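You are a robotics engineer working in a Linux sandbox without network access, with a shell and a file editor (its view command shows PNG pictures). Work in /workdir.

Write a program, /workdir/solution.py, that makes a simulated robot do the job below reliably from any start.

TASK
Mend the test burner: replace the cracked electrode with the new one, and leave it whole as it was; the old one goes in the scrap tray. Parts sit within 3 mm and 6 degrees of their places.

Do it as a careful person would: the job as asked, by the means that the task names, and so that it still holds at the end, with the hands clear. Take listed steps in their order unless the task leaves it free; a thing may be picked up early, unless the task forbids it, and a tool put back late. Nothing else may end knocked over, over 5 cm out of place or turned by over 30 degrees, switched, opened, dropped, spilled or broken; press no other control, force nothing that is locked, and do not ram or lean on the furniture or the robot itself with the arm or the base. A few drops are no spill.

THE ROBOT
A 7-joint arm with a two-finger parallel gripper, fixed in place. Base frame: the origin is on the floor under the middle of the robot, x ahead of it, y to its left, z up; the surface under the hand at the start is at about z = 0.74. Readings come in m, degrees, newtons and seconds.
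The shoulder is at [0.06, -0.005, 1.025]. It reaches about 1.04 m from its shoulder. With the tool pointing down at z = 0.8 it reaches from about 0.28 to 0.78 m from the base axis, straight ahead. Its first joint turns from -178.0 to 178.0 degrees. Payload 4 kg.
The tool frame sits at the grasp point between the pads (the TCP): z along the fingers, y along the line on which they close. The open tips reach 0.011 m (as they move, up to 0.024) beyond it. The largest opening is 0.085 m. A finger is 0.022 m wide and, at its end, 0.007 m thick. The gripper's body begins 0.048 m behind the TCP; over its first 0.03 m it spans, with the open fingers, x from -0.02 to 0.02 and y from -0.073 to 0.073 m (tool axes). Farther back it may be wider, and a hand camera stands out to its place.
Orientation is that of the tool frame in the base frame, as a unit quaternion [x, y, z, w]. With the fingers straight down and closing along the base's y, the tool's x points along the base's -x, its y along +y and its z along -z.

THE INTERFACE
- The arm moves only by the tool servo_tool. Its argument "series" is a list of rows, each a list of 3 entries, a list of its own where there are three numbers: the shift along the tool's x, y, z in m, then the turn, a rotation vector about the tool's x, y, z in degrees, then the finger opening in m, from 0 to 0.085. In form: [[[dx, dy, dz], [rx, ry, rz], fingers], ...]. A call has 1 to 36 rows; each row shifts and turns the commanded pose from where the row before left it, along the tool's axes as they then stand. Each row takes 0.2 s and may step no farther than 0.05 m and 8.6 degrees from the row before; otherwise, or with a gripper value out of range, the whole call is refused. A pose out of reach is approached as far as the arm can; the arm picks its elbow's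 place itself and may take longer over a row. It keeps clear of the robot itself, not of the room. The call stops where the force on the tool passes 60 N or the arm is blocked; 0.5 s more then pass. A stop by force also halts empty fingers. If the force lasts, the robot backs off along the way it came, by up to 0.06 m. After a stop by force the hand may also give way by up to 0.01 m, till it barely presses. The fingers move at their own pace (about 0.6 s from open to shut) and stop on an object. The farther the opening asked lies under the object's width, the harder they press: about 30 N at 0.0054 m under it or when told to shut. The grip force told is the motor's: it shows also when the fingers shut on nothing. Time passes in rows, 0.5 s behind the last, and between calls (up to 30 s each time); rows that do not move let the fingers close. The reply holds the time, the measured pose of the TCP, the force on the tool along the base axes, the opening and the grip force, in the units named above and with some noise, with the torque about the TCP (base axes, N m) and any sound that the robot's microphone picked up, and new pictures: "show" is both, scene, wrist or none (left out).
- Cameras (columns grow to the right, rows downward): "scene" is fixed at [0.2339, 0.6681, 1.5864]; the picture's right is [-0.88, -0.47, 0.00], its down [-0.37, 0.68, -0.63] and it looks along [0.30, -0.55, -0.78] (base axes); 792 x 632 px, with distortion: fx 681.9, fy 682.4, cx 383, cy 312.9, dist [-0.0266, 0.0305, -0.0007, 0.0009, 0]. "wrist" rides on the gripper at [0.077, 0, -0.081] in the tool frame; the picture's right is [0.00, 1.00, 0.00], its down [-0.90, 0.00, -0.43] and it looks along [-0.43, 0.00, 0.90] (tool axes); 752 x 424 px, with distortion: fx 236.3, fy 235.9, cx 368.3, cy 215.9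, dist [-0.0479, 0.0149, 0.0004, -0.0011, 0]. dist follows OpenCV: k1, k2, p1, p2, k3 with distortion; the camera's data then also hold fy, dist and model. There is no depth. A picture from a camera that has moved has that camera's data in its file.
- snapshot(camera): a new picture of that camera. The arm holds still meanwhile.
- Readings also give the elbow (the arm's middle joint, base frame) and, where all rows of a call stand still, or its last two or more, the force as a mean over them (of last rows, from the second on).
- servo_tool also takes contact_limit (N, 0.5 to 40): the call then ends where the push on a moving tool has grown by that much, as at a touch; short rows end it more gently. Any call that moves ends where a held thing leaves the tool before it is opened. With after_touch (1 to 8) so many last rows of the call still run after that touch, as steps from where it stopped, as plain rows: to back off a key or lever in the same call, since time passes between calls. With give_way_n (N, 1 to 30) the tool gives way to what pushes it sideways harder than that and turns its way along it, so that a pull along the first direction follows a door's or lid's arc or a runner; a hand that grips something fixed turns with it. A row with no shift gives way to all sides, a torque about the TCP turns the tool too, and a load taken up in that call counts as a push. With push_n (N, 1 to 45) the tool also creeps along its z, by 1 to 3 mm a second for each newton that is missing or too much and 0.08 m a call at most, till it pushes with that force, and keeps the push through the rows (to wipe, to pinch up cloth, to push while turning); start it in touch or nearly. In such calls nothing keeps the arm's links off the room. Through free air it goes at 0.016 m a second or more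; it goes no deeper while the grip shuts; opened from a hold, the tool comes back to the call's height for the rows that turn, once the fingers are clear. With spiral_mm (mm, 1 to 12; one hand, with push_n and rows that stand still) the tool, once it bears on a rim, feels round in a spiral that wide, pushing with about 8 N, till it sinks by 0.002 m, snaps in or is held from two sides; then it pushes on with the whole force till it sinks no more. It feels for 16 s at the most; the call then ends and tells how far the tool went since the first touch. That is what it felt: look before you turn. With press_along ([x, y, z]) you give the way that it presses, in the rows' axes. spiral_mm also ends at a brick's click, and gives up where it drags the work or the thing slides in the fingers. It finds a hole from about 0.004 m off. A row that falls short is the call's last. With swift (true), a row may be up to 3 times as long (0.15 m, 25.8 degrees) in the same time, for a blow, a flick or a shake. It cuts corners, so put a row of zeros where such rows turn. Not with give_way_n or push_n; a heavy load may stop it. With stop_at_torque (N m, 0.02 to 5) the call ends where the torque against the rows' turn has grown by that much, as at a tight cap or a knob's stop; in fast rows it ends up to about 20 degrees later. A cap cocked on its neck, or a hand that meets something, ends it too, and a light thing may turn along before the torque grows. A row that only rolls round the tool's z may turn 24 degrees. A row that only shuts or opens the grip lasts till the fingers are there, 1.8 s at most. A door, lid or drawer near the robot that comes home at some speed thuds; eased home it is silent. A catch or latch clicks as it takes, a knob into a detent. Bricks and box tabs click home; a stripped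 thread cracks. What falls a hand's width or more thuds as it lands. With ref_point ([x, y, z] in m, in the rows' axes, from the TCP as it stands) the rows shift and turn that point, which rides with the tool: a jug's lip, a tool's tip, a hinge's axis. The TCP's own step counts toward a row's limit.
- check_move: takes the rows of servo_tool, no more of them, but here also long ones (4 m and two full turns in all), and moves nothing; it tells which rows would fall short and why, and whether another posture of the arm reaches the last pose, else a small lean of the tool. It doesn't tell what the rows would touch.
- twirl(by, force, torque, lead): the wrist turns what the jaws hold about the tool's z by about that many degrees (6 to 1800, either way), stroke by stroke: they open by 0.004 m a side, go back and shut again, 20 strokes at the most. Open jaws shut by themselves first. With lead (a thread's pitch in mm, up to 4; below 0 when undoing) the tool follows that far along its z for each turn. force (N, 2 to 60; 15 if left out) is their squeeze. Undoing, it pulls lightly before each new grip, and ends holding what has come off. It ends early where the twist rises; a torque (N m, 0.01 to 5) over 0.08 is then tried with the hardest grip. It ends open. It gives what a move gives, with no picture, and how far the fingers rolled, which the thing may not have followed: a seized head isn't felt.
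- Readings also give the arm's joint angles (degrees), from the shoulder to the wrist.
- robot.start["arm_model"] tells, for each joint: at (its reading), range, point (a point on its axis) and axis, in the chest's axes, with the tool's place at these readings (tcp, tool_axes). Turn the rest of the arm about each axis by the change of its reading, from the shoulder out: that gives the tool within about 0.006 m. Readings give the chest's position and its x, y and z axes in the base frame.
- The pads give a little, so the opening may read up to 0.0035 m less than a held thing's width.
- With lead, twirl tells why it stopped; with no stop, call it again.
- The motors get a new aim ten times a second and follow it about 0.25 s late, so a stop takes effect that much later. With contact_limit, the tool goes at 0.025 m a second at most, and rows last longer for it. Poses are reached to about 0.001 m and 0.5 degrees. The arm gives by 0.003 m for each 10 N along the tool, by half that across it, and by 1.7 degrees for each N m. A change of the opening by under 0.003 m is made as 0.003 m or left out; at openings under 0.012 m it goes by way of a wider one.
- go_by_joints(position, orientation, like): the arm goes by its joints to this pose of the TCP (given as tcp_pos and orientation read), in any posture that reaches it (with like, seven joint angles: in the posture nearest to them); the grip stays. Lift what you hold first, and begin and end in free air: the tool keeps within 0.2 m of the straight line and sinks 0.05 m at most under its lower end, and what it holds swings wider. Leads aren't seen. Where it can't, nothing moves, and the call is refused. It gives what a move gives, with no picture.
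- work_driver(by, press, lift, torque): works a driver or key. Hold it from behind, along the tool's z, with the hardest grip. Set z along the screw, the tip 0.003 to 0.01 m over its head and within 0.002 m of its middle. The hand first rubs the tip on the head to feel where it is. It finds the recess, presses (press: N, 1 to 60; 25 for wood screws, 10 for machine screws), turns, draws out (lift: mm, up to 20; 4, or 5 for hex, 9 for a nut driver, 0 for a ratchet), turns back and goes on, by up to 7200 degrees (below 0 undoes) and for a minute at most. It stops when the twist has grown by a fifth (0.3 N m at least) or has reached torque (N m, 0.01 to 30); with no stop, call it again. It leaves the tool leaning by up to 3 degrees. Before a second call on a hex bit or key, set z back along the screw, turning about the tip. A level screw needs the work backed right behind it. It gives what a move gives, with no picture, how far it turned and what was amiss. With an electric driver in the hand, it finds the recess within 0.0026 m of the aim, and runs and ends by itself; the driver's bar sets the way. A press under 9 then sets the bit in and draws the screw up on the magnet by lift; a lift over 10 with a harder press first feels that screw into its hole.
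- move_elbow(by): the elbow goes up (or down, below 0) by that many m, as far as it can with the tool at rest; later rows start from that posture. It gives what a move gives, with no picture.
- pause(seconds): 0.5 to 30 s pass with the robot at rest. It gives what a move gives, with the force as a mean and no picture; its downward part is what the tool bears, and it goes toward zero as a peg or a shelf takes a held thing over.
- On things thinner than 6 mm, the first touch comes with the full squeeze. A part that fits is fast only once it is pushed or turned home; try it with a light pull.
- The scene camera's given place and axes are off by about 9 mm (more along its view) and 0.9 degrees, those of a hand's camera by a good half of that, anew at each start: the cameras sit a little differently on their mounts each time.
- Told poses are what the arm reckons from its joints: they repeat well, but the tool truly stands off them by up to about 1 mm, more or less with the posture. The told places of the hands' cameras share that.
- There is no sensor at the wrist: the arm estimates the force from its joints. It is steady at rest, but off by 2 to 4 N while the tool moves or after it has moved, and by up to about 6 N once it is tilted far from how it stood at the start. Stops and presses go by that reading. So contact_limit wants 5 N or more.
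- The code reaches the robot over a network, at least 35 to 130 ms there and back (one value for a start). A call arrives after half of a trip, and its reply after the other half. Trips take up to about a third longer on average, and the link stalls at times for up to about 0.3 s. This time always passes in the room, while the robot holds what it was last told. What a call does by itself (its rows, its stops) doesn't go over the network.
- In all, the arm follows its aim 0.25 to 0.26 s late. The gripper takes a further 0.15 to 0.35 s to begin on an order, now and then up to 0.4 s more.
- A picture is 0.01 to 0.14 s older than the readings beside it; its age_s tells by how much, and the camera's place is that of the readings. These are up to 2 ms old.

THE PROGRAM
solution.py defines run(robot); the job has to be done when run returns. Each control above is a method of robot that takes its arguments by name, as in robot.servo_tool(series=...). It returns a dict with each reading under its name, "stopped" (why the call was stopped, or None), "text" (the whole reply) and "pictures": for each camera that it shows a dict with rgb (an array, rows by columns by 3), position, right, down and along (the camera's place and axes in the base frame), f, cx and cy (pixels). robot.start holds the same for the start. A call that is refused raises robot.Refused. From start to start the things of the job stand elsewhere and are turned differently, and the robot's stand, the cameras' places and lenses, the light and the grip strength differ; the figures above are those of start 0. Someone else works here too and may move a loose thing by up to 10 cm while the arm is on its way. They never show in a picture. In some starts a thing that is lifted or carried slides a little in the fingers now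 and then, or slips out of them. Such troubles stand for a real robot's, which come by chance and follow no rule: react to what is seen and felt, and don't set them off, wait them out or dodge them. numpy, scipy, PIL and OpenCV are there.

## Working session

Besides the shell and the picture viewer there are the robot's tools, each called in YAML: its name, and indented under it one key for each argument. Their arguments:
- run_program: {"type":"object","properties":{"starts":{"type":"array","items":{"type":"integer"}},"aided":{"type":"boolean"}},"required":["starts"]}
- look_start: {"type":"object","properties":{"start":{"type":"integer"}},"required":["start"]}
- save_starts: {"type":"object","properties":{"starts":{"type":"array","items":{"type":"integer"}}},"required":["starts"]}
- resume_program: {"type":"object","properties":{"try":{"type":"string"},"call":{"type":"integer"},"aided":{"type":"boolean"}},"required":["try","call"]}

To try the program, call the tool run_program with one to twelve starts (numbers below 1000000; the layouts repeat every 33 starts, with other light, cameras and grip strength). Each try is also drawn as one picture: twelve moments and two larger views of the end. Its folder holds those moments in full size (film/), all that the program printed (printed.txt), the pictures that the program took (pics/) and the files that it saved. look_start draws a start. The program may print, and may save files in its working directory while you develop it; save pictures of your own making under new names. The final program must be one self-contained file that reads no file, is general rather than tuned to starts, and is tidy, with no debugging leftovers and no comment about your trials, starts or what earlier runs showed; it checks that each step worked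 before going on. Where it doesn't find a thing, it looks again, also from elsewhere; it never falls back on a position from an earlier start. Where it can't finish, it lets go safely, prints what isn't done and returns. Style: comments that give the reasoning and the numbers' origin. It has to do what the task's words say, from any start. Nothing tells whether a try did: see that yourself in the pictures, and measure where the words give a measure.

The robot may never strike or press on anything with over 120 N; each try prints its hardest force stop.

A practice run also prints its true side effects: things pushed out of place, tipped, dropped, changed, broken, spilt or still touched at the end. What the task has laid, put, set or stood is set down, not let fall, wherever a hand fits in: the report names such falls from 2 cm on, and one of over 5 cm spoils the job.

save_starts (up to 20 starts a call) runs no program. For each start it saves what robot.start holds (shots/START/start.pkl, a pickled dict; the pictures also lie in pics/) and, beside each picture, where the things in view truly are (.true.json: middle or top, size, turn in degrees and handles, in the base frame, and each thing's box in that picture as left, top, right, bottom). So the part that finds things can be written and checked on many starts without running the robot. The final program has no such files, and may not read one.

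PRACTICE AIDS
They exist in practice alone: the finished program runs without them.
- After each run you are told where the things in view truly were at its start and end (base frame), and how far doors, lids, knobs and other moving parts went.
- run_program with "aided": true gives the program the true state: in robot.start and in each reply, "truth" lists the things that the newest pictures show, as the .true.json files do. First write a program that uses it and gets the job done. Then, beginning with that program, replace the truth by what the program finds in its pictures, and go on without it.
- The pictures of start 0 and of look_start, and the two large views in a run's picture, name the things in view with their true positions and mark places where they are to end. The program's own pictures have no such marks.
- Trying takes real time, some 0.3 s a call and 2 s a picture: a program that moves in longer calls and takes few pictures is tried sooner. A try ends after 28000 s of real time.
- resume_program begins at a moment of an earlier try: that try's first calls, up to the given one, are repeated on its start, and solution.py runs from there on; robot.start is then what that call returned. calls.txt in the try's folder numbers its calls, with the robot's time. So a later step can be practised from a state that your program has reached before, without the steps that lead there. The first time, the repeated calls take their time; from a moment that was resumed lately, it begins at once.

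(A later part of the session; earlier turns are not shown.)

```bash
cd /workdir; cat dev/p1_geometry.py dev/p2_arm.py dev/p3_things.py
```

```text
import itertools
from functools import cached_property

import cv2
import numpy as np
from scipy.ndimage import maximum_filter1d
from scipy.spatial import ConvexHull, cKDTree
from scipy.spatial.transform import Rotation

# ----------------------------------------------------------------------------
# Poses and solids.  Lengths are in metres, poses are 4x4 matrices.
# ----------------------------------------------------------------------------
MM = 1e-3
UP = np.array([0.0, 0.0, 1.0])


def pose(place=(0, 0, 0), axes=None):
    T = np.eye(4)
    T[:3, 3] = place
    if axes is not None:
        T[:3, :3] = axes
    return T


def turn(axis, degrees):
    return Rotation.from_euler(axis, degrees, degrees=True).as_matrix()


def level(x, y, z, yaw=0.0):
    return pose((x, y, z), turn("z", yaw))


def inverse(T):
    return pose(-T[:3, :3].T @ T[:3, 3], T[:3, :3].T)


def apply(T, points):
    return np.asarray(points, float) @ T[:3, :3].T + T[:3, 3]


def shifted(T, by):
    return pose(T[:3, 3] + by, T[:3, :3])


def at_height(T, z):
    return pose((T[0, 3], T[1, 3], z), T[:3, :3])


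def twist(v):
    """The pose made of the shift v[:3] and the rotation vector v[3:]."""
    return pose(v[:3], Rotation.from_rotvec(v[3:]).as_matrix())


def untwist(T):
    return np.r_[T[:3, 3], Rotation.from_matrix(T[:3, :3]).as_rotvec()]


def yaw_of(T):
    return np.degrees(np.arctan2(T[1, 0], T[0, 0]))


def tilt_of(T):
    return np.degrees(np.arccos(np.clip(T[2, 2], -1, 1)))


def wrapped(angle, period=360.0):
    return (angle + period / 2) % period - period / 2


def dot(a, b):
    return (a * b).sum(-1)


def unit(v):
    return v / np.maximum(np.linalg.norm(v, axis=-1, keepdims=True), 1e-12)


def line_samples(a, b, count):
    share = (np.arange(count)[:, None] + 0.5) / count
    return a + share * (b - a), 0 * share + (b - a) / np.sqrt((b - a) @ (b - a))


def slab(start, step, low, high):
    """The range of t for which start + t * step lies between low and high."""
    step = np.where(np.abs(step) < 1e-12, 1e-12, step)
    a, b = (low - start) / step, (high - start) / step
    return np.minimum(a, b), np.maximum(a, b)


class Tube:
    """An upright cylinder, with a bore if it has one; sizes are given in mm.

    show names the edges worth measuring: t(op), b(ottom), s(ides), and the
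    bore's m(outh) and f(loor).
    """

    def __init__(self, x, y, radius, z0, z1, bore=0.0, show="tbsm"):
        self.centre = np.array([x, y]) * MM
        self.radius, self.bore = radius * MM, bore * MM
        self.z0, self.z1 = z0 * MM, z1 * MM
        self.show = show

    def edges(self, eye, spacing, show):
        """Points on the edges seen from eye, with the edges' directions."""
        found = []
        for name, radius, z in (("t", self.radius, self.z1), ("b", self.radius, self.z0),
                                ("m", self.bore, self.z1), ("f", self.bore, self.z0)):
            if name in show and radius > 0:
                count = max(12, int(2 * np.pi * radius / spacing))
                a = np.arange(count) * 2 * np.pi / count
                c, s = np.cos(a), np.sin(a)
                found.append((np.c_[self.centre + radius * np.c_[c, s], np.full(count, z)],
                              np.c_[-s, c, 0 * a]))
        to_eye = eye[:2] - self.centre
        if "s" in show and np.linalg.norm(to_eye) > self.radius:
            half = np.arccos(self.radius / np.linalg.norm(to_eye))
            for a in np.arctan2(to_eye[1], to_eye[0]) + np.array([-half, half]):
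                xy = self.centre + self.radius * np.array([np.cos(a), np.sin(a)])
                found.append(line_samples(np.r_[xy, self.z0], np.r_[xy, self.z1],
                                          max(2, int((self.z1 - self.z0) / spacing))))
        return found

    def _across(self, start, step, radius):
        p, d = start[:, :2] - self.centre, step[:, :2]
        a = np.maximum((d * d).sum(1), 1e-14)
        middle = -(p * d).sum(1) / a
        square = middle ** 2 - ((p * p).sum(1) - radius ** 2) / a
        half = np.where(square > 0, np.sqrt(np.abs(square)), -1e3)
        return middle - half, middle + half

    def blocks(self, start, step, skin):
        """Which of the segments pass through the solid, shrunk by skin."""
        a0, a1 = self._across(start, step, self.radius - skin)
        b0, b1 = slab(start[:, 2], step[:, 2], self.z0 + skin, self.z1 - skin)
        t0, t1 = np.maximum(np.maximum(a0, b0), 0), np.minimum(np.minimum(a1, b1), 1)
        hit = t0 < t1
        if self.bore:
            c0, c1 = self._across(start, step, self.bore + skin)
            hit &= (t0 < c0) | (t1 > c1)
        return hit

    def distance(self, points):
        """Signed distance to the solid."""
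        r = np.linalg.norm(points[:, :2] - self.centre, axis=1)
        d = np.c_[np.maximum(r - self.radius, self.bore - r if self.bore else -1),
                  np.maximum(self.z0 - points[:, 2], points[:, 2] - self.z1)]
        return np.linalg.norm(np.maximum(d, 0), axis=1) + np.minimum(d.max(1), 0)

    def outline(self):
        """Points whose convex hull is the solid."""
        a = np.arange(16) * np.pi / 8
        ring = self.centre + self.radius * np.c_[np.cos(a), np.sin(a)]
        return np.vstack([np.c_[ring, np.full(16, z)] for z in (self.z0, self.z1)])

    def core(self):
        """Points well inside the solid."""
        ring = (self.radius + self.bore) / 2 * np.array([(1, 0), (0, 1), (-1, 0), (0, -1)])
        return [np.r_[xy, (self.z0 + self.z1) / 2]
                for xy in (self.centre + ring if self.bore else [self.centre])]


class Box:
    """A box given by its ranges in mm along axes that may be turned.

    show names the edges worth measuring: t(op), b(ottom) and s(ides).
    """

    def __init__(self, xs, ys, zs, axes=np.eye(3), show="tbs"):
        self.low, self.high = np.sort(np.array([xs, ys, zs], float) * MM, axis=1).T
        self.axes, self.show = axes, show

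    def outline(self):
        ring = [(0, 0), (1, 0), (1, 1), (0, 1)]
        pick = np.array([(i, j, k) for k in (0, 1) for i, j in ring])
        return (self.low + pick * (self.high - self.low)) @ self.axes.T

    def core(self):
        return [self.outline().mean(0)]

    def edges(self, eye, spacing, show):
        c = self.outline()
        pairs = {"b": [(i, (i + 1) % 4) for i in range(4)],
                 "t": [(4 + i, 4 + (i + 1) % 4) for i in range(4)],
                 "s": [(i, i + 4) for i in range(4)]}
        return [line_samples(c[i], c[j], max(1, int(np.linalg.norm(c[i] - c[j]) / spacing)))
                for name in pairs if name in show for i, j in pairs[name]]

    def blocks(self, start, step, skin):
        t0, t1 = slab(start @ self.axes, step @ self.axes, self.low + skin, self.high - skin)
        return np.maximum(t0.max(1), 0) < np.minimum(t1.min(1), 1)

    def distance(self, points):
        p = points @ self.axes
        d = np.maximum(self.low - p, p - self.high)
        return np.linalg.norm(np.maximum(d, 0), axis=1) + np.minimum(d.max(1), 0)


class Body:
    """Solids and further straight edges (pairs of points in mm) at a pose."""

    def __init__(self, solids, T=None, lines=()):
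        self.solids, self.T = solids, T
        self.lines = np.array(lines, float) * MM

    def edges(self, eye, spacing, show=None):
        """Points on the edges and the edges' directions, in the base frame."""
        eye = apply(inverse(self.T), eye)
        upside_down = str.maketrans("tbmf", "btfm") if self.T[2, 2] < 0 else {}
        found = [edge for solid in self.solids
                 for edge in solid.edges(eye, spacing, show or solid.show.translate(upside_down))]
        found += [line_samples(a, b, max(2, int(np.linalg.norm(b - a) / spacing)))
                  for a, b in self.lines]
        points, directions = (np.vstack(column) for column in zip(*found))
        return apply(self.T, points), directions @ self.T[:3, :3].T

    def rim(self, eye, spacing, width):
        """The silhouette: points, directions, and steps of this width to its inside."""
        points, directions = self.edges(eye, spacing, "tbsmf")
        rays = unit(points - eye)
        across = width * unit(np.cross(directions, rays))
        left, right = (self.hides(points + side * across + 0.5 * rays, eye, 0) for side in (1, -1))
        keep = left != right
        return points[keep], directions[keep], np.where(left[:, None], across, -across)[keep]

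    def hides(self, points, eye, skin):
        back = inverse(self.T)
        start = apply(back, points)
        step = apply(back, eye) - start
        return np.any([solid.blocks(start, step, skin) for solid in self.solids], axis=0)

    def distance(self, points):
        local = apply(inverse(self.T), points)
        return np.min([solid.distance(local) for solid in self.solids], axis=0)

    @cached_property
    def wireframe(self):
        """Points 4 mm apart on all edges, in the body's own frame."""
        return np.vstack([points for solid in self.solids for eye in np.eye(3)[:2]
                          for points, _ in solid.edges(eye, 4 * MM, "tbs" if eye[0] else "s")])

    def clearance(self, others, floor=-np.inf, most=0.03, enough=0.0):
        """The least distance to the floor and the other bodies, between enough and most."""
        mine = apply(self.T, self.wireframe)
        least = min(most, mine[:, 2].min() - floor)
        for other in others:
            if least <= enough:
                break
            theirs = apply(other.T, other.wireframe)
            for body, own, points in ((self, mine, theirs), (other, theirs, mine)):
                near = np.all((points > own.min(0) - most) & (points < own.max(0) + most), 1)
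                if near.any():
                    least = body.distance(points[near]).min(initial=least)
        return least


# ----------------------------------------------------------------------------
# The arm
# ----------------------------------------------------------------------------
FINGERS_DOWN = np.diag([-1.0, 1.0, -1.0])
WIDEST = 0.085


class Setback(Exception):
    """A step did not work out; looking afresh and trying again may help."""


class FellShort(Setback):
    """The arm could not follow a row, as when its elbow has swung toward the robot's mast."""


class Lost(Setback):
    """A thing was looked for everywhere in vain."""


def tip_reach(gap):
    """How far the finger tips lie beyond the TCP.

    Each finger swings on a 57.5 mm link, which gives the data sheet's 11 mm
    when open and 24 mm when shut.
    """
    return np.sqrt(0.0575 ** 2 - (gap / 2 - 0.0055) ** 2) - 0.033


def tool_axes(yaw, lean=0.0):
    """Fingers down at this yaw; a lean above 0 points them to the camera's side."""
    return turn("z", yaw) @ FINGERS_DOWN @ turn("y", lean)


def lean_and_yaw(axes):
    """Split tool axes into a level rotation vector and the yaw made before it."""
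    about = np.cross(-UP, axes[:, 2])
    lean = unit(about) * np.arctan2(np.linalg.norm(about), -axes[2, 2])
    return lean, yaw_of(Rotation.from_rotvec(-lean).as_matrix() @ axes @ FINGERS_DOWN)


class Arm:
    """Absolute moves on top of servo_tool's relative rows.

    Rows chain from the commanded pose, which the robot does not tell, so it is
    tracked here as aim.
    """

    def __init__(self, robot):
        self.robot = robot
        self.opening = WIDEST
        self._read(robot.start)
        self.aim = self.tool.copy()
        model = robot.start["arm_model"]
        chest = pose(robot.start["chest position"], np.array(robot.start["chest axes"]).T)
        joints = apply(chest, model["point"])
        self.shoulder, elbow, wrist = joints[1], joints[3], joints[5]
        self.upper_arm = np.linalg.norm(elbow - self.shoulder)
        self.forearm = np.linalg.norm(wrist - elbow)
        self.hand_length = np.linalg.norm(apply(chest, model["tcp"]) - wrist)

    def _read(self, reply):
        self.reply = reply
        self.tool = pose(reply["tcp_pos"], Rotation.from_quat(reply["orientation"]).as_matrix())
        self.gap = reply["finger_gap"]

    def _call(self, control, **arguments):
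        try:
            self._read(control(**arguments))
        except self.robot.Refused as reason:
            raise Setback(f"the robot refused a move: {reason}") from reason

    def bearing(self, place):
        return np.degrees(np.arctan2(place[1] - self.shoulder[1], place[0] - self.shoulder[0]))

    def upright_posture(self, T):
        """Stretch (share of full), elbow, wrist bend and wrist roll with the elbow on top.

        T may be a whole stack of poses.
        """
        x, y, z, place = np.moveaxis(T[..., :3, :], -1, 0)
        to_wrist = place - self.hand_length * z - self.shoulder
        far = np.linalg.norm(to_wrist, axis=-1, keepdims=True)
        along = (far ** 2 + self.upper_arm ** 2 - self.forearm ** 2) / (2 * far)
        ahead = to_wrist / far
        left = unit(np.cross(UP, ahead))
        rise = np.sqrt(np.maximum(self.upper_arm ** 2 - along ** 2, 0.0))
        elbow = along * ahead + rise * np.cross(ahead, left)
        forearm = unit(to_wrist - elbow)
        bend = np.degrees(np.arccos(np.clip(dot(forearm, z), -1, 1)))
        # The last joint reads 0 where the tool's y lies against the axis of the bend.
        hinge = np.cross(forearm, z)
        hinge *= np.sign(dot(hinge, left))[..., None]
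        roll = np.degrees(np.arctan2(dot(hinge, x), -dot(hinge, y)))
        return far[..., 0] / (self.upper_arm + self.forearm), self.shoulder + elbow, bend, roll

    def strain(self, T):
        """Below 1 for a pose that keeps a margin to every limit of the arm.

        The limits are 117 degrees of bend and 175 of roll; the stretch is
        0.33 with the elbow folded and 1 with it straight.  A bend near 0
        leaves the roll undefined.
        """
        stretch, _, bend, roll = self.upright_posture(T)
        return np.max([abs(stretch - 0.675) / 0.305, abs(bend - 62) / 50, abs(roll) / 160], axis=0)

    def _path(self, start, start_yaw, goal, step):
        """Poses from start to goal, eased at both ends, and the goal's yaw.

        The hand never turns through the side where its last joint ends, which
        is where the camera faces the robot.
        """
        lean0, _ = lean_and_yaw(start[:3, :3])
        lean1, yaw1 = lean_and_yaw(goal[:3, :3])
        middle = self.bearing(goal[:3, 3]) + 180
        if abs(wrapped(yaw1 - start_yaw)) < 20 and abs(start_yaw - middle) < 200:
            middle = start_yaw
        yaw1 = middle + wrapped(yaw1 - middle)
        swing = abs(yaw1 - start_yaw) + np.degrees(np.linalg.norm(lean1 - lean0))
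        rows = max(np.linalg.norm(goal[:3, 3] - start[:3, 3]) / step, swing / 8.0)
        count = int(np.ceil(max(rows, 1e-6)))
        weights = np.r_[0.4, np.ones(count), 0.4] if count > 2 else np.ones(count)
        return [pose(start[:3, 3] + s * (goal[:3, 3] - start[:3, 3]),
                     Rotation.from_rotvec(lean0 + s * (lean1 - lean0)).as_matrix()
                     @ tool_axes(start_yaw + s * (yaw1 - start_yaw)))
                for s in np.cumsum(weights) / weights.sum()], yaw1

    def _yaw(self):
        """The aim's yaw, counted on through full turns as the last joint has made them."""
        near = self.bearing(self.aim[:3, 3]) + 180 + self.reply["joint angles"][6]
        return near + wrapped(lean_and_yaw(self.aim[:3, :3])[1] - near)

    def way(self, goals, step):
        """The poses, one for each row, from the aim through the goals."""
        path, yaw = [self.aim], self._yaw()
        for goal in goals:
            part, yaw = self._path(path[-1], yaw, goal, step)
            path += part
        return path

    def move(self, *goals, step=0.04, opening=None, rest=0, look=False, touch=None):
        """Go through the goals in straight lines; True if a touch ended the move.

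        step is the way per row, rest a number of still rows at the end, and
        touch the rise of force in N that ends the move.
        """
        if opening is not None:
            self.opening = opening
        path = self.way(goals, step)
        path += [path[-1]] * rest
        for first in range(0, len(path) - 1, 36):
            piece = path[first:first + 37]
            steps = [untwist(inverse(a) @ b) for a, b in zip(piece, piece[1:])]
            options = {"contact_limit": touch} if touch else {}
            if look and first + 37 >= len(path):
                options["show"] = "wrist"
            rows = [[s[:3].tolist(), np.degrees(s[3:]).tolist(), self.opening] for s in steps]
            self._call(self.robot.servo_tool, series=rows, **options)
            if self.reply["stopped"]:
                if touch and "as much as was asked" in self.reply["stopped"]:
                    self.aim = self._nearest_on(piece)
                    return True
                self.aim = self.tool.copy()
                raise Setback("the arm was stopped: " + self.reply["stopped"])
            self.aim = piece[-1]
        miss = untwist(inverse(self.aim) @ self.tool)
        if not touch and (np.linalg.norm(miss[:3]) > 0.008 or np.linalg.norm(miss[3:]) > 0.06):
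            self.aim = self.tool.copy()
            raise FellShort("the arm fell short of its goal")
        if not touch and goals:
            # Single readings scatter by 0.4 mm about the commanded pose; a
            # small share of each keeps the aim from drifting off it.
            self.aim = self.aim @ twist(0.15 * np.clip(miss, -0.0012, 0.0012))
        return False

    def _nearest_on(self, path):
        """After a touch the robot commands the point of the path that the tool got to."""
        options = []
        for a, b in zip(path, path[1:]):
            way = b[:3, 3] - a[:3, 3]
            share = (self.tool[:3, 3] - a[:3, 3]) @ way / max(way @ way, 1e-12)
            options.append(a @ twist(np.clip(share, 0, 1) * untwist(inverse(a) @ b)))
        return min(options, key=lambda T: np.linalg.norm(T[:3, 3] - self.tool[:3, 3]))

    def grip(self, opening):
        """Five rows cover the fingers' delay of up to 0.75 s and their way."""
        self.move(opening=opening, rest=5)

    def raise_elbow(self, tolerance=0.1):
        """Turning the hand swings the elbow sideways and down, toward the bench."""
        top = self.upright_posture(self.tool)[1]
        if np.linalg.norm(top - self.reply["elbow"]) > tolerance:
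            self._call(self.robot.move_elbow, by=float(max(top[2] - self.reply["elbow"][2], 0.02)))

    def swing_toward(self, place):
        """Turn the whole arm about its first joint.

        In rows the arm picks its elbow's place itself, and gets stuck beside the robot's mast.
        """
        by, pivot = self.bearing(place) - self.bearing(self.aim[:3, 3]), pose(self.shoulder)
        goal = pivot @ level(0, 0, 0, by) @ inverse(pivot) @ self.aim
        first, *rest = self.reply["joint angles"]
        self._call(self.robot.go_by_joints, position=goal[:3, 3].tolist(),
                   orientation=Rotation.from_matrix(goal[:3, :3]).as_quat().tolist(),
                   like=[float(first + by), *rest])
        self.aim = self.tool.copy() if self.reply["stopped"] else goal


# ----------------------------------------------------------------------------
# The things of the job.  Sizes are in mm, from fits to close wrist pictures.
# Each thing's origin is the middle of its foot.
# ----------------------------------------------------------------------------
BENCH_HEIGHT = 0.74  # as the task gives it; the survey measures it
CORNERS = [(1, 1), (1, -1), (-1, 1), (-1, -1)]


class Thing(Body):
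    """A body that can be found in pictures; its pose is None while unknown.

    grain: the step in mm of the search for it.
    cues: pairs of a colour and the solids (None for all) whose silhouette has it.
    rests: the ways it can be turned while it rests on a level top.
    mark: a colour and the points that show it, which tell the thing's yaw.
    rim_only: it is of one colour, so that only its silhouette makes edges.
    """

    def __init__(self, name, solids, grain, cues, rests, mark=None, lines=(), rim_only=False):
        super().__init__(solids, None, lines)
        self.name, self.grain, self.mark, self.rim_only = name, grain * MM, mark, rim_only
        self.cues = [(colour, some or solids) for colour, some in cues]
        self.middle = (self.wireframe.min(0) + self.wireframe.max(0)) / 2
        self.rests = [self.resting(axes) for axes in rests]

    def resting(self, axes):
        """The pose with these axes that has its middle over the origin and lies on z = 0."""
        x, y, _ = axes @ self.middle
        return pose((-x, -y, -(self.wireframe @ axes[2]).min()), axes)

    def centre(self):
        return apply(self.T, self.middle)

    def heights(self):
        return apply(self.T, self.wireframe)[:, 2]


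class Part(Thing):
    """A thing that is carried, and that has a seat on the burner.

    seat: its place in the burner's frame; entry: from how high over the seat it can touch.
    slack: if it bears less high than this over the seat, it is in and not on a rim.
    holds: the width and the height (waist) of the place where it is gripped, and how
        far (depth) the tips best go beyond that; a second is for when it is upside down.
    sides: the angle between the directions from which it can be gripped.
    period: the turn after which it fits the seat again, 0 if it is round.
    """

    def __init__(self, *args, seat, entry, slack, holds, sides, period, **more):
        super().__init__(*args, **more)
        self.seat = pose(np.multiply(seat, MM))
        self.entry, self.slack, self.holds = entry * MM, slack * MM, np.multiply(holds, MM)
        self.width, self.waist, self.depth = self.holds[0]
        self.sides, self.period = sides, period

    def choose_hold(self):
        self.width, self.waist, self.depth = self.holds[-1 if tilt_of(self.T) > 120 else 0]


def turned(period, step, tilt=0.0):
    return [turn("z", yaw) @ turn("y", tilt) for yaw in np.arange(0, period, step)]


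EITHER_WAY_UP = [np.eye(3), turn("y", 180)]


def make_burner():
    """The fixed part.  Its x points to the copper gas pipe, away from the electrode."""
    solids = [Box((-68, 68), (-91, 91), (0, 8), show="t"),
              Box((-65.3, 65.3), (-69.3, 69.3), (8, 30), show="t"),
              Box((-67.5, 67.5), (-71.5, 71.5), (8, 27), show=""),
              Tube(0, 0, 40.2, 30, 30.3, show="t"),
              Tube(0, 0, 21, 30, 45.4, 13.6, show="tm"),
              Tube(-31, 0, 9, 30, 45.3, 5, show="tm"),
              Box((67, 108), (-5, 5), (0, 24), show="")]
    solids += [Tube(63 * a, 83 * b, 6, 8, 8.6, show="t") for a, b in CORNERS]
    solids += [Tube(45 * a, 45 * b, 9.7, 30, 34, 6.2, show="tbmf") for a, b in CORNERS]
    pipe = [(x, y, 20) for x in (78, 84, 90, 96) for y in (-2, 0, 2)]
    return Thing("burner", solids, 5, [("other", None)], turned(1, 1), ("brass", pipe))


def make_whole_burner():
    """The burner with its parts on, as it looks from afar."""
    solids = [Box((-68, 68), (-91, 91), (0, 8)), Box((-66, 66), (-70, 70), (8, 30)),
              Tube(0, 0, 36, 30, 90)]
    cues = [("other", None), ("dark", [Tube(0, 0, 24, 66, 90)])]
    return Thing("burner", solids, 10, cues, turned(180, 15))


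def make_tray():
    solids = [Box((-58, 58), (-78, 78), (0, 6))]
    for side in (1, -1):
        solids += [Box((46 * side, 60 * side), (-80, 80), (0, 35)),
                   Box((-60, 60), (66 * side, 80 * side), (0, 35))]
    return Thing("scrap tray", solids, 6, [("red", None)], turned(180, 10), rim_only=True)


def make_board():
    solids = [Box((-28, 28), (-35, 35), (0, 8.4), show="t"),
              Tube(0, 0, 8.1, 8.4, 19.2, 5.15, show="tm")]
    return Thing("spare socket", solids, 4, [("pale", None)], turned(180, 15))


def make_leaflet(facing):
    """An A3 card that leans back 27 degrees, toward its x, over a flat foot."""
    solids = [Box((-3, 0), (-210, 210), (0, 297), turn("y", 26.8)),
              Box((0, 190), (-200, 200), (0, 2))]
    rests = [turn("z", facing + yaw) for yaw in range(-30, 31, 4)]
    return Thing("leaflet", solids, 12, [("other", None)], rests, rim_only=True)


def make_support():
    """It is gripped by its hub, between the arms."""
    solids = [Tube(0, 0, 18, 49, 60.5, 10.8)]
    solids += [Box((16, 68.7), (-4, 4), (50, 59), turn("z", 45 + 90 * k)) for k in range(4)]
    solids += [Tube(45 * a, 45 * b, 4.7, 0, 51) for a, b in CORNERS]
    return Part("pan support", solids, 3, [("dark", None)], turned(90, 5), rim_only=True,
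                seat=(0, 0, 30), entry=4, slack=2.3, holds=[(36, 55, 8.5)], sides=90, period=90)


def make_cap():
    """Its glossy wall mirrors the mat, so only its faces have a colour of their own."""
    solids = [Tube(0, 0, 25.3, 5.3, 12.6, show="ts"), Tube(0, 0, 15, 0, 5.3, show="t"),
              Tube(0, 0, 8, 12.6, 13.8, show="")]
    return Part("cap", solids, 3, [("dark", [Tube(0, 0, 25.3, 8.5, 9.5)])], EITHER_WAY_UP,
                seat=(0, 0, 60), entry=5.3, slack=3, holds=[(50.6, 9, 6.5), (50.6, 6.5, 4.5)],
                sides=15, period=0)


def make_crown():
    """It is gripped by its brass ring.  The notch for the electrode is on the side of -x."""
    solids = [Tube(0, 0, 22.8, 20.6, 33.3, 18.9), Tube(0, 0, 38, 17, 20.6, show="tb"),
              Tube(0, 0, 12.8, 0, 17, show="t"), Tube(0, 0, 8.7, 20.6, 25.7, show="t")]
    cues = [("brass", [solids[0], Tube(0, 0, 19, 24.7, 25.7, 8.7)])]
    notch = [(x, y, 19) for x in (-28, -31, -34) for y in (-4, -2, 0, 2, 4)]
    flanks = [((-24.5, y, 20.6), (-37, y, 20.6)) for y in (5.15, -5.15)]
    return Part("flame crown", solids, 3, cues, EITHER_WAY_UP, ("bench", notch), flanks,
                seat=(0, 0, 32), entry=23, slack=9, holds=[(45.6, 29, 6.3), (25.6, 5, 7)],
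                sides=10, period=360)


def make_electrode(name, colour):
    """Body, collar and stem; lying on its collar and its shoulder, it is tilted 101 degrees."""
    solids = [Tube(0, 0, 4.05, 15, 33.5), Tube(0, 0, 7.6, 12, 15), Tube(0, 0, 3.7, 0, 12),
              Tube(0, 0, 1, 33.5, 39)]
    rests = turned(1, 1) + turned(360, 15, 101)
    return Part(name, solids, 2, [(colour, solids[:3])], rests, rim_only=True,
                seat=(-31, 0, 33), entry=12.3, slack=9, holds=[(8.1, 28, 8)], sides=15, period=0)


def make_hand(tool, gap, sweep=0.0, whole=False):
    """What the hand fills and hides, from the data sheet and the pictures.

    With sweep it takes in the fingers' way to an opening that much wider, and
    with whole also what lies behind the wrist camera's view.
    """
    inner, outer, tip = gap / 2 / MM, (gap + sweep) / 2 / MM, tip_reach(gap) / MM
    solids = [Box((-22, 22), (-42, 42), (-80, -58))]
    for side in (1, -1):
        solids += [Box((-11, 11), (side * inner, side * (outer + 7)), (tip - 38, tip)),
                   Box((-8, 8), (side * (inner + 6), side * (outer + 15)), (tip - 38, tip - 12)),
                   Box((-18, 18), (side * inner, side * (outer + 30)), (tip - 58, tip - 41)),
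                   Box((-20, 20), (0, side * max(outer + 32, 64)), (-80, tip - 58))]
    if whole:
        solids += [Tube(0, 0, 48, -330, -78), Box((45, 103), (-25, 25), (-135, -58)),
                   Box((-72, 88), (-50, 50), (-180, -100))]
    return Body(solids, tool)


def make_pad_edges(tool, gap):
    """Those edges of the pads that the wrist camera always sees."""
    inner, tip = gap / 2 / MM, tip_reach(gap) / MM
    lines = [((-11, 0.18, -24), (-11, 0.18, -2)), ((-9, 0.18, 0.4), (7, 0.18, 0.4)),
             ((11, 1, -3.2), (11, 5.5, -3.2)), ((11, 6.56, -10), (11, 6.56, -4)),
             ((11, 1.5, -35), (11, 1.5, -4)), ((11, 2, -37.2), (11, 5, -37.2))]
    return Body([], tool, [[(x, side * (inner + y), tip + z) for x, y, z in line]
                           for line in lines for side in (1, -1)])
```

```bash
cd /workdir; cat dev/p4_vision.py
```

```text
# ----------------------------------------------------------------------------
# Pictures
# ----------------------------------------------------------------------------
BENCH_COLOUR = np.array([59.0, 119.0, 94.0])  # each picture is balanced to this


def ramp(value, start, end):
    return np.clip((value - start) / (end - start), 0, 1)


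class Mount:
    """How a camera truly sits, relative to its told place."""

    def __init__(self):
        self.T = np.eye(4)


class View:
    """A picture, freed of distortion and colour cast, and the hand that is in it."""

    def __init__(self, picture, mount, hand):
        self.mount, self.hand = mount, hand
        axes = np.c_[picture["right"], picture["down"], picture["along"]]
        self.told = pose(picture["position"], Rotation.from_matrix(axes).as_matrix())
        self.focal = np.array([picture["f"], picture.get("fy", picture["f"])])
        self.middle = np.array([picture["cx"], picture["cy"]])
        self.size = picture["rgb"].shape[1::-1]
        matrix = np.vstack([np.c_[np.diag(self.focal), self.middle], UP])
        maps = cv2.initUndistortRectifyMap(matrix, np.array(picture.get("dist", [0.0] * 5)), None,
                                           matrix, self.size, cv2.CV_32FC1)
        image = cv2.remap(picture["rgb"].astype(np.float32), *maps, cv2.INTER_CUBIC,
                          borderMode=cv2.BORDER_REPLICATE)
        image = np.maximum(cv2.GaussianBlur(image, (0, 0), 0.6), 0)
        r, g, b = image.transpose(2, 0, 1)
        mat = (g - r > 0.2 * (g + r) + 5) & (g > b)
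        if mat.sum() > 1000:
            image *= np.float32(BENCH_COLOUR / np.median(image[mat], axis=0))
        self.image = image
        self.colours = self._colours()

    def _colours(self):
        """How far each pixel belongs to each colour, from 0 to 1.

        The hues keep their ratios in shade (the mat's green is 0.33); light and
        dark overlap, since a gloss on black is as bright as white in shade.
        """
        r, g, b = self.image.transpose(2, 0, 1)
        green = (g - r) / (g + r + 10)
        bench = ramp(green, 0.13, 0.23) * ramp(g - b, -3, 3)
        red = ramp(green, -0.18, -0.3)
        warmth = (r - b) / (r + b + 10) * (1 - red)
        brass = ramp(warmth, 0.22, 0.36)
        other = (1 - bench) * (1 - red)
        grey = other * (1 - brass)
        return {"bench": bench, "red": red, "other": other,
                "brass": brass, "brown": ramp(warmth, 0.1, 0.22),
                "pale": grey * ramp(g, 65, 105), "dark": grey * ramp(g, 140, 95)}

    @property
    def camera(self):
        return self.told @ self.mount.T

    @property
    def eye(self):
        return self.camera[:3, 3]

    def project(self, points):
        local = apply(inverse(self.camera), points)
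        spots = self.focal * local[..., :2] / np.maximum(local[..., 2:], 1e-4) + self.middle
        return np.clip(spots, -3e4, 3e4)

    def shows(self, points, margin=6):
        spots = self.project(points)
        return np.all((spots > margin) & (spots < np.array(self.size) - margin), axis=-1)

    def sample(self, layer, points):
        """The layer's values at the points; 0 outside the picture."""
        spots = self.project(points).astype(np.float32).reshape(-1, 2)
        values = np.zeros((len(spots),) + layer.shape[2:], np.float32)
        for k in range(0, len(spots), 30000):  # remap takes no longer rows
            values[k:k + 30000] = cv2.remap(layer, spots[None, k:k + 30000], None,
                                            cv2.INTER_LINEAR)[0]
        return values.reshape(points.shape[:-1] + layer.shape[2:])

    def uncovered(self, bodies, above=-np.inf):
        """1 where neither the hand shows nor a solid that rises above this height."""
        covered = np.zeros(self.size[::-1], np.uint8)
        for body in bodies + [self.hand]:
            for solid in body.solids:
                corners = apply(body.T, solid.outline())
                if corners[:, 2].max() > above:
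                    self._paint(covered, corners)
        return np.float32(cv2.dilate(covered, np.ones((3, 3), np.uint8)) == 0)

    def _paint(self, canvas, corners, near=0.02):
        depth = apply(inverse(self.camera), corners)[:, 2] - near
        front = depth > 0
        if front.any():
            share = (depth[front, None] / (depth[front, None] - depth[~front]))[..., None]
            cuts = corners[front, None] * (1 - share) + corners[~front] * share
            spots = self.project(np.vstack([corners[front], cuts.reshape(-1, 3)]))
            cv2.fillConvexPoly(canvas, cv2.convexHull(np.int32(spots + 0.5)), 1)


# ----------------------------------------------------------------------------
# Finding a thing roughly, by the colours on both sides of its silhouette
# ----------------------------------------------------------------------------
def grid(middle, radius, step):
    """Level places round middle."""
    line = np.arange(-np.floor(radius / step), np.floor(radius / step) + 1) * step
    x, y = (v.ravel() for v in np.meshgrid(line, line))
    return np.c_[x, y, 0 * x][np.hypot(x, y) <= radius] + middle


def cue_layers(thing, views, others, above=-np.inf):
    layers = []
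    for view in views:
        free = view.uncovered(others, above)
        layers += [(view, solids, np.dstack([view.colours[colour], free]))
                   for colour, solids in thing.cues]
    return layers


def likeness(thing, T, layers, shifts=np.zeros((1, 3))):
    """For each shift of the pose T: up to 1 where the pictures show the thing.

    What is covered counts for nothing, but half of the rim has to be seen.
    """
    total, seen, count = np.zeros(len(shifts)), np.zeros(len(shifts)), 0
    for view, solids, layer in layers:
        if view.shows(apply(T, thing.wireframe[::7])).any():
            points, _, inward = Body(solids, T).rim(view.eye, 1.5 * thing.grain, thing.grain)
            inner, outer = (view.sample(layer, points + side * inward + shifts[:, None])
                            for side in (1, -1))
            free = inner[..., 1] * outer[..., 1]
            total += (free * (inner[..., 0] - outer[..., 0])).sum(1)
            seen += free.sum(1)
            count += len(points)
    return total / np.maximum(seen, max(count / 2, 1))


def sift(T, layers, shifts):
    """Those shifts of the pose T at which the thing's core has its colour.

    A few views may disagree, as something unknown may stand in their way.
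    """
    ayes, noes = np.zeros((2, len(shifts)), int)
    for view, solids, layer in layers:
        core = apply(T, [point for solid in solids for point in solid.core()])
        colour, free = view.sample(layer, core + shifts[:, None]).transpose(2, 0, 1)
        seen, coloured = free.mean(1) > 0.3, (colour * free).sum(1) > 0.3 * free.sum(1)
        ayes, noes = ayes + (seen & coloured), noes + (seen & ~coloured)
        keep = noes <= len(layers) // 4
        shifts, ayes, noes = shifts[keep], ayes[keep], noes[keep]
    return shifts[ayes > 2 * noes]


def candidates(thing, layers, places, rests):
    """Poses of the thing with their likeness, the best first.

    The silhouette is drawn once for each tile of places, since it hardly
    changes within a quarter of the way to the camera.
    """
    found = []
    tile = 0.5 * min(view.eye[2] - places[:, 2].mean() for view, _, _ in layers)
    for rest in rests:
        here = sift(rest, layers, places)
        cells = np.floor((here[:, :2] - here[:, :2].min(0, initial=9)) / tile) @ [1000, 1]
        for cell in np.unique(cells):
            some = here[cells == cell]
            middle = some.mean(0)
            scores = likeness(thing, shifted(rest, middle), layers, some - middle)
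            found.append((scores.max(), shifted(rest, some[scores.argmax()])))
    return best_first(found)


def best_first(entries):
    return sorted(entries, key=lambda entry: -entry[0])


def climb(thing, layers, T):
    """Tilt, turn and shift the pose T in ever finer steps while its likeness grows."""
    cube = np.array(list(itertools.product(range(-2, 3), repeat=3))) * thing.grain
    for step, shifts in ((20, cube), (10, cube / 2), (4, cube / 3)):
        best = -1
        for _ in range(5):
            pivot, tries = pose(apply(T, thing.middle)), []
            for by in np.vstack([np.eye(3), -np.eye(3), 0 * UP]):
                other = pivot @ twist(np.r_[0, 0, 0, np.radians(step) * by]) @ inverse(pivot) @ T
                scores = likeness(thing, other, layers, shifts)
                tries.append((scores.max(), shifted(other, shifts[scores.argmax()])))
            if best_first(tries)[0][0] <= best:
                break
            best, T = best_first(tries)[0]
    return best, T


# ----------------------------------------------------------------------------
# Measuring a pose finely, by laying the model's edges on the picture's
# ----------------------------------------------------------------------------
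class Trace:
    """A body's edge points, each with the picture's edge nearest to it."""

    def __init__(self, view, body, others, reach):
        self.view, self.body = view, body
        pixel = np.linalg.norm(body.T[:3, 3] - view.eye) / view.focal[0]
        if getattr(body, "rim_only", False):
            points, directions, _ = body.rim(view.eye, 2.5 * pixel, 0.4 * pixel)
        else:
            points, directions = body.edges(view.eye, 2.5 * pixel)
        seen = view.shows(points)
        for other in others + [body]:
            if other.solids:
                seen &= ~other.hides(points, view.eye, 0.15 * MM if other is body else -1.5 * pixel)
        points, directions = points[seen], directions[seen]
        spots = view.project(points)
        along = unit(view.project(points + 1e-4 * directions) - spots)
        self.points = apply(inverse(body.T), points)
        self.normals = along[:, ::-1] * [1, -1]
        self.spots, self.weights = spots, np.zeros(len(spots))
        if len(spots):
            offsets, strengths = self._nearest_edges(spots, along, reach)
            self.spots = spots + offsets[:, None] * self.normals
            self.weights = ramp(strengths, 4, 16)  # the grain makes up to 4 grey levels a pixel

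    def _nearest_edges(self, spots, along, reach):
        offsets = np.arange(-reach - 1, reach + 1.01, 0.5)
        lines = spots[:, None] + offsets[:, None] * self.normals[:, None]
        profile = np.mean([cv2.remap(self.view.image, np.float32(lines + k * along[:, None]), None,
                                     cv2.INTER_CUBIC) for k in (-1.2, 0, 1.2)], axis=0)
        slope = np.linalg.norm(profile[:, 2:] - profile[:, :-2], axis=2)
        before, at, after = slope[:, :-2], slope[:, 1:-1], slope[:, 2:]
        offsets = offsets[2:-2]
        peaks = (at > before) & (at >= after)
        worth = peaks * at * np.exp(-0.5 * (offsets / (0.6 * reach)) ** 2)
        best = np.arange(len(spots)), worth.argmax(1)
        a, b, c = before[best], at[best], after[best]
        finer = np.clip(0.25 * (a - c) / np.minimum(a - 2 * b + c, -1e-6), -0.25, 0.25)
        return offsets[best[1]] + finer, b * peaks[best]

    def misses(self):
        """How far, in pixels, each picture edge lies from the model's."""
        spots = self.view.project(apply(self.body.T, self.points))
        return ((self.spots - spots) * self.normals).sum(1)

    def slopes(self, frame):
        """The edges' motion in pixels for a twist of the body in this frame."""
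        camera, points = self.view.camera, apply(self.body.T, self.points)
        local = apply(inverse(camera), points)
        sideways = self.normals * self.view.focal / local[:, 2:]
        inward = -(sideways * local[:, :2]).sum(1) / local[:, 2]
        pull = np.c_[sideways, inward] @ camera[:3, :3].T @ frame[:3, :3]
        return np.c_[pull, np.cross(apply(inverse(frame), points), pull)]


class Freedom:
    """How far a body or a mount may be from where it is believed to be.

    The spreads are in mm along, then in degrees about, the axes of frame.
    """

    def __init__(self, owner, spreads, frame=np.eye(4)):
        self.owner, self.frame, self.start = owner, frame, owner.T
        self.spreads = np.r_[np.multiply(spreads[:3], MM), np.radians(spreads[3:])]
        self.moved = np.zeros(6)

    def slopes(self, trace):
        if self.owner is trace.body:
            return trace.slopes(self.frame @ twist(self.moved))
        if self.owner is trace.view.mount:
            return -trace.slopes(trace.view.camera)
        return np.zeros((len(trace.points), 6))

    def move(self, by):
        self.moved = untwist(twist(self.moved) @ twist(by))
        if isinstance(self.owner, Mount):
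            self.owner.T = self.start @ twist(self.moved)
        else:
            self.owner.T = self.frame @ twist(self.moved) @ inverse(self.frame) @ self.start


def adjust(traces, freedoms, slack):
    """Least squares over the freedoms; misses beyond slack pixels count little."""
    spreads = np.concatenate([freedom.spreads for freedom in freedoms])
    for _ in range(3):
        misses = np.concatenate([trace.misses() for trace in traces])
        weights = np.concatenate([trace.weights for trace in traces]) / (1 + (misses / slack) ** 2)
        slopes = spreads * np.block([[freedom.slopes(trace) for freedom in freedoms]
                                     for trace in traces])
        moved = np.concatenate([freedom.moved for freedom in freedoms]) / np.maximum(spreads, 1e-9)
        change = np.linalg.solve(slopes.T @ (weights[:, None] * slopes) + np.eye(len(spreads)),
                                 slopes.T @ (weights * misses) - moved * (spreads > 0))
        for freedom, by in zip(freedoms, (change * spreads).reshape(-1, 6)):
            freedom.move(by)


def agreement(traces):
    """The share of the model's edges in sight that the pictures have too."""
    hits = np.concatenate([(np.abs(t.misses()) < 0.9) & (t.weights > 0.15) for t in traces])
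    return hits.sum() / max(len(hits), 20)


def measure(thing, views, others, spreads, frame=None, reaches=(4, 3, 2, 2)):
    """Correct the thing's pose from the views and return the agreement."""
    freedom = Freedom(thing, spreads, pose(thing.centre()) if frame is None else frame)
    for reach in reaches:
        traces = [Trace(view, thing, others + [view.hand], reach) for view in views]
        adjust(traces, [freedom], reach / 3)
    return agreement(traces)


def turn_to_mark(thing, views, others, step):
    """Turn the thing about its axis, by a multiple of step, to where its mark shows, if it does."""
    colour, points = thing.mark
    poses = [thing.T @ level(0, 0, 0, yaw) for yaw in np.arange(0, 360, step)]
    spots = np.array([apply(T, np.multiply(points, MM)) for T in poses])
    shown = np.max([view.sample(view.colours[colour] * view.uncovered(others), spots).mean(1)
                    for view in views], axis=0)
    plain = shown.max() - np.median(shown) > 0.2
    if plain:
        thing.T = poses[shown.argmax()]
    return plain
```

```bash
cd /workdir; cat dev/p5_cell.py
```

```text
# ----------------------------------------------------------------------------
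# The bench: what stands where, and moves of the hand that keep clear of it
# ----------------------------------------------------------------------------
ON_A_TOP = (4, 4, 0.3, 0.2, 0.2, 6)  # spreads for a thing that rests on a known top
ASKEW = (4, 4, 4, 6, 6, 6)
VIEWING_HEIGHT = 0.14  # the finger tips then pass 25 mm over the whole burner
SEARCH_SPOTS = [(0, 0), (-0.1, -0.2), (0.12, -0.25), (-0.1, 0.2), (0.12, 0.25), (0, -0.45),
                (0, 0.45)]  # from the burner; each pair of pictures covers 0.2 m round its spot


class Cell:
    def __init__(self, robot):
        self.robot, self.arm, self.mount = robot, Arm(robot), Mount()
        self.burner, self.tray, self.board = make_burner(), make_tray(), make_board()
        self.support, self.cap, self.crown = make_support(), make_cap(), make_crown()
        self.old = make_electrode("cracked electrode", "brown")
        self.new = make_electrode("new electrode", "pale")
        self.leaflet, self.bench = make_leaflet(0), BENCH_HEIGHT
        self.held, self.in_hand = None, None  # the part in the fingers, and its pose there
        self.told_mounts = []

    @property
    def things(self):
        return [self.burner, self.tray, self.board, self.leaflet,
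                self.support, self.cap, self.crown, self.old, self.new]

    def others(self, *but):
        return [thing for thing in self.things
                if thing.T is not None and thing is not self.held and thing not in but]

    def seat(self, part):
        return self.burner.T @ part.seat

    def is_on_bench(self, thing):
        return thing.heights().min() < self.bench + 3 * MM

    def look(self):
        """A wrist picture with the arm at rest; the hand's pose comes from the camera's."""
        arm = self.arm
        arm.move(rest=1, look=True)
        view = View(arm.reply["pictures"]["wrist"], self.mount, None)
        self.told_mounts.append(untwist(inverse(arm.tool) @ view.told))
        view.gap = arm.gap
        view.hand = make_hand(view.told @ inverse(twist(np.mean(self.told_mounts, 0))), arm.gap)
        if self.held:
            self.held.T = view.hand.T @ self.in_hand
        return view

    # -- moving ---------------------------------------------------------------
    def is_clear(self, tool, hand):
        """The arm cuts corners by 5 mm; carrying, by 2 mm, but the part may slide down."""
        margin = 9 * MM if self.held else 12 * MM
        bodies = [(hand, tool)] + ([(self.held, tool @ self.in_hand)] if self.held else [])
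        for body, body.T in bodies:
            if body.clearance(self.others(), self.bench, margin, 0.99 * margin) < margin:
                return False
        return True

    def travel(self, goal, opening=None):
        """Go straight across, over what is in the way, and down to the goal.

        Where the arm cannot follow, it tries with its elbow up and its fingers down.
        """
        arm, stops = self.arm, [goal]
        for tries_left in (2, 1, 0):
            try:
                for stop in stops:
                    arm.move(*self.route(stop, opening), step=0.015 if self.held else 0.04,
                             opening=opening)
                break
            except FellShort:
                if not tries_left:
                    raise
                arm.raise_elbow(0.0)
                stops = [pose(goal[:3, 3], tool_axes(lean_and_yaw(goal[:3, :3])[1])), goal]
        arm.raise_elbow()
        if arm.aim[2, 3] > goal[2, 3] + 0.5 * MM:
            arm.move(goal, step=0.015)

    def route(self, goal, opening):
        """The corners of the way to over the goal.

        The empty hand keeps to one height.  A part is carried close over
        whatever lies under it, so that it would not fall far.
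        """
        arm = self.arm
        wider = max((opening or 0) - arm.gap, 0)
        hand = make_hand(None, min(arm.gap, opening or 1), wider, whole=True)
        lowest = (min if self.held else max)(arm.aim[2, 3], goal[2, 3])
        heights = lowest + np.arange(0, 0.3, 0.003 if self.held else 0.015)
        way, levels, k = arm.way([goal], 0.006), [], 0
        for T in way:
            while not self.is_clear(at_height(T, heights[k]), hand):
                k += 1
                if k == len(heights):
                    raise Setback("no clear way for the hand")
            while k > 0 and self.is_clear(at_height(T, heights[k - 1]), hand):
                k -= 1
            levels.append(k)
        levels = maximum_filter1d(levels, 3 if self.held else 2 * len(levels) + 1)
        steps = np.r_[True, np.diff(levels) != 0, True]
        return [at_height(way[k], heights[levels[k]]) for k in np.flatnonzero(steps[:-1] | steps[1:])]

    def look_from(self, place, side, height=VIEWING_HEIGHT):
        """Look down on a place, from nearer the robot if the hand cannot be over it.

        side is the hand's yaw counted from the place's bearing: at 180 the
        camera is on the far side, at 90 on the robot's right.
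        """
        arm = self.arm
        bearing = arm.bearing(place)
        outward = turn("z", bearing)[:, 0]
        hand = make_hand(None, arm.gap, whole=True)
        for far in np.arange(max((place - arm.shoulder) @ outward, 0.35), 0.33, -0.02):
            x, y, _ = arm.shoulder + far * outward
            tool = pose((x, y, self.bench + height), tool_axes(bearing + side))
            if arm.strain(tool) < 0.95 and self.is_clear(tool, hand):
                break
        self.travel(tool)
        return self.look()

    # -- the survey -----------------------------------------------------------
    def survey(self):
        views = self.find_burner()
        self.bench = self.burner.T[2, 3]
        middle = self.burner.T[:3, 3]
        leaflet = self.leaflet = make_leaflet(yaw_of(self.burner.T))
        self.choose(leaflet, views, self.level_poses(leaflet, views, grid(middle, 0.5, 0.012)),
                    ON_A_TOP, 0.45)
        left = self.burner.T[:3, 1]
        views += [self.look_from(middle + shift * left, 180, 0.2) for shift in (-0.2, 0.2)]
        self.map_bench(views)
        self.find(self.board, views, middle, 0.45)
        for thing in (self.tray, self.new):
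            if not self.find(thing, views, middle, 0.45):
                self.locate(thing)

    def find_burner(self):
        """Try where the scene picture suggests, then look along the bench with the hand."""
        arm, whole = self.arm, make_whole_burner()
        places = grid(np.r_[arm.shoulder[:2], self.bench], 0.78, whole.grain)
        places = places[(places[:, 0] > 0) & (np.hypot(*(places - arm.shoulder).T[:2]) > 0.3)]
        view = View(self.robot.start["pictures"]["scene"], Mount(), make_hand(arm.tool, arm.gap))
        for bearing in (0, 45, -45, None):
            layers = cue_layers(whole, [view], [])
            for score, T in candidates(whole, layers, places, whole.rests)[:1]:
                views = score > 0.5 and self.calibrate(T[:3, 3])
                if views:
                    return views
            if bearing is not None:
                spot = arm.shoulder + turn("z", bearing)[:, 0] / 2
                arm.swing_toward(spot)
                view = self.look_from(spot, 180, 0.32)
        raise Lost("the burner was not found")

    def calibrate(self, place):
        """Measure the burner and the wrist camera's true mount together.

        The mount is off by up to 20 mm, and the parts have about 1 mm of play.
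        Seen from several sides the burner must stay in one place, and the
        pads must be where the hand has them.  Returns the views, if all agree.
        """
        burner, whole = self.burner, make_whole_burner()
        parts = [self.support, self.cap, self.crown, self.old]
        views, traces, rests = [], [], whole.rests
        self.arm.swing_toward(place)
        for side, height in ((180, 0.28), (90, 0.2), (90, 0.15), (180, 0.15), (270, 0.18)):
            views.append(self.look_from(place, side, height))
            layers = cue_layers(whole, views[-1:], [])
            found = candidates(whole, layers, grid(place, 0.07, 0.004), rests)
            if not found or found[0][0] < 0.45:
                return None
            trace, T = self.trace_burner(views[-1], found[0][1], parts)
            traces.append(trace)
            place, rests = np.r_[T[:2, 3], self.bench], [level(0, 0, 0, yaw_of(T))]
        burner.T = shifted(rests[0], place)
        mount = Freedom(self.mount, (10, 10, 10, 0.7, 0.7, 0.7))
        freedom = Freedom(burner, (30, 30, 1, 0.2, 0.2, 10), pose(place))
        for slack in (30, 10, 3, 1):
            adjust(traces, [mount, freedom], slack)
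        turn_to_mark(burner, views, [], 180)

        # With the fingers down, a higher camera over a higher burner looks the same,
        # but for the pads.
        def pads(reach):
            return [Trace(view, make_pad_edges(view.hand.T, view.gap), [], reach) for view in views]

        rough, up, scores = self.mount.T, views[0].told[2, :3], {}
        for rise in np.arange(-0.02, 0.021, 0.001):
            self.mount.T = shifted(rough, rise * up)
            scores[rise] = agreement(pads(2))
        rise = max(scores, key=scores.get)
        self.mount.T, burner.T = shifted(rough, rise * up), shifted(burner.T, rise * UP)
        freedoms = [Freedom(self.mount, (3, 3, 3, 0.5, 0.5, 0.5)),
                    Freedom(burner, (3, 3, 3, 0.2, 0.2, 2), pose(place))]
        for reach in (4, 3, 2, 2):
            hiding = [Body(part.solids, self.seat(part)) for part in parts]
            traces = [Trace(view, burner, hiding + [view.hand], reach) for view in views]
            adjust(traces + pads(reach), freedoms, reach / 3)
        if agreement(traces) < 0.55 or agreement(pads(2)) < 0.6:
            self.mount.T, burner.T = np.eye(4), None
            return None
        burner.T = level(*burner.T[:3, 3], yaw_of(burner.T))
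        for part in parts:
            part.T = self.seat(part)
        return views

    def trace_burner(self, view, rough, parts):
        """The burner's edges in one picture, and the pose that fits them alone."""
        burner, tries = self.burner, []
        toward = (view.eye - rough[:3, 3]) / (view.eye - rough[:3, 3])[2]
        for yaw, rise in itertools.product((-6, 0, 6), (-0.012, 0, 0.012)):
            burner.T = shifted(rough, rise * toward) @ level(0, 0, 0, yaw)
            hiding = [Body(part.solids, self.seat(part)) for part in parts[:3]]
            score = measure(burner, [view], hiding, (5, 5, 10, 0.5, 0.5, 5), reaches=(7, 5, 3, 2))
            tries.append((score, Trace(view, burner, hiding + [view.hand], 2), burner.T))
        burner.T = None
        return max(tries, key=lambda entry: entry[0])[1:]

    def map_bench(self, views):
        """Note the bench's extent, and the places that were not seen to be bare mat."""
        cells = grid(self.burner.T[:3, 3], 0.55, 0.005)
        green, seen = np.zeros((2, len(cells)))
        for view in views:
            free = view.uncovered(self.others())
            green += view.sample(view.colours["bench"] * free, cells)
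            seen += view.sample(free, cells)
        bare = (seen > 0.5) & (green > 0.7 * seen)
        self.extent = ConvexHull(cells[bare, :2]).equations
        self.not_bare = cKDTree(cells[~bare, :2])

    def from_edge(self, places):
        return -(places[:, :2] @ self.extent[:, :2].T + self.extent[:, 2]).max(1)

    # -- finding things -------------------------------------------------------
    def places(self, thing, middle, radius):
        """Places on the bench, each at the height of the top that is there."""
        places = grid(np.r_[middle[:2], self.bench], radius, thing.grain)
        places = places[self.from_edge(places) > 0.01]
        if isinstance(thing, Part):
            tops = [(self.burner, 0), (self.burner, 1), (self.board, 0), (self.tray, 0)]
            for body, solid in ((b, b.solids[k]) for b, k in tops if b.T is not None):
                local = apply(inverse(body.T), places)[:, :2]
                over = np.all((local > solid.low[:2]) & (local < solid.high[:2]), 1)
                places[over, 2] = self.bench + solid.high[2]
        return places

    def level_poses(self, thing, views, places):
        """The likeliest poses in which the thing would rest on a top."""
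        found = []
        for height in np.unique(places[:, 2]):
            layers = cue_layers(thing, views, self.others(thing), height + MM)
            found += candidates(thing, layers, places[places[:, 2] == height], thing.rests)
        return [T for score, T in best_first(found)[:12] if score > 0.25]

    def askew_poses(self, thing, views, places):
        """The likeliest poses at any height and tilt, as on an edge or on another part.

        The leaflet has pictures of the parts, and the support's hub looks like the cap.
        """
        layers = cue_layers(thing, views, [other for other in self.others(thing)
                                           if other in (self.leaflet, self.support)])
        places = np.vstack([places + rise * UP for rise in np.arange(0, 0.045, 2 * thing.grain)])
        found = [climb(thing, layers, T)
                 for _, T in candidates(thing, layers, places, thing.rests)[:6]]
        return [T for score, T in found if score > 0.25]

    def choose(self, thing, views, poses, spreads, least):
        """Give the thing the pose that the views bear out best, if they do so well enough.

        A part has to touch something, and must not be inside anything.
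        """
        others, tries, before = self.others(thing), [], thing.T
        layers = cue_layers(thing, views, [])
        for thing.T in poses:
            edges = measure(thing, views, others, spreads, reaches=(9, 6, 4, 3, 2, 2))
            colour = likeness(thing, thing.T, layers)[0]
            gap = thing.clearance(others, self.bench, 4 * MM, -4 * MM)
            if edges >= least and colour > 0.2 and abs(gap) < 3.5 * MM:
                tries.append((edges + colour, thing.T))
        thing.T = best_first(tries)[0][1] if tries else before
        return bool(tries)

    def find(self, thing, views, middle, radius, fallen=False):
        """Right poses bear out 70 % of the edges and more, wrong ones hardly 60 %."""
        places = self.places(thing, middle, radius)
        poses = self.level_poses(thing, views, places) + [thing.T] * (thing.T is not None)
        found = self.choose(thing, views, poses, ON_A_TOP, 0.68)
        if fallen and not (found and self.is_on_bench(thing)):
            poses += [self.seat(thing)] + self.askew_poses(thing, views, places)
            found = self.choose(thing, views, poses, ASKEW, 0.58)
        if found and thing.mark:
            self.read_mark(thing, views)
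        return found

    def read_mark(self, thing, views):
        if turn_to_mark(thing, views, self.others(thing), 2):
            measure(thing, views, self.others(thing), (1, 1, 0, 0, 0, 3))

    def locate(self, thing):
        """Look for a thing where it was last, then all round the burner.

        What shows at the side of the pictures is looked at again from over it.
        """
        spots = [] if thing.T is None else [thing.centre()] * 2
        spots += [apply(self.burner.T, (u, v, 0)) for u, v in SEARCH_SPOTS]
        for k, spot in enumerate(spots):
            thing.T = None
            if self.look_for(thing, spot, 0.2, (200, 90) if k % 2 else (120, 240)) and (
                    np.hypot(*(thing.centre() - spot)[:2]) < 0.04
                    or self.look_for(thing, thing.centre(), 0.04, (240, 120))):
                return
        thing.T = None
        raise Lost(f"the {thing.name} was not found")

    def look_for(self, thing, spot, radius, sides):
        views = [self.look_from(spot, side) for side in sides]
        return self.find(thing, views, spot, radius, fallen=isinstance(thing, Part))

    def sighting(self, thing, view):
        """The share of the thing's known place that is in sight, and its likeness there."""
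        layers = cue_layers(thing, [view], self.others(thing) + [self.held] * bool(self.held))
        in_sight = view.sample(layers[0][2], apply(thing.T, thing.wireframe))[:, 1].mean()
        return in_sight, likeness(thing, thing.T, layers)[0]

    def keep_track(self, view, needed=None):
        """Follow what stood on the bench and is plainly gone; True if someone has moved it.

        A thing that is needed now is found anew in any case.
        """
        moved = False
        for thing in self.others(self.burner, self.leaflet):
            before, (in_sight, like) = thing.centre(), self.sighting(thing, view)
            gone = self.is_on_bench(thing) and in_sight > 0.8 and like < 0.3
            if gone or thing is needed:
                if not self.find(thing, [view], before, 0.13) and thing is needed:
                    self.locate(thing)
                    return True
                moved |= np.linalg.norm(thing.centre() - before) > 5 * MM
        return moved
```

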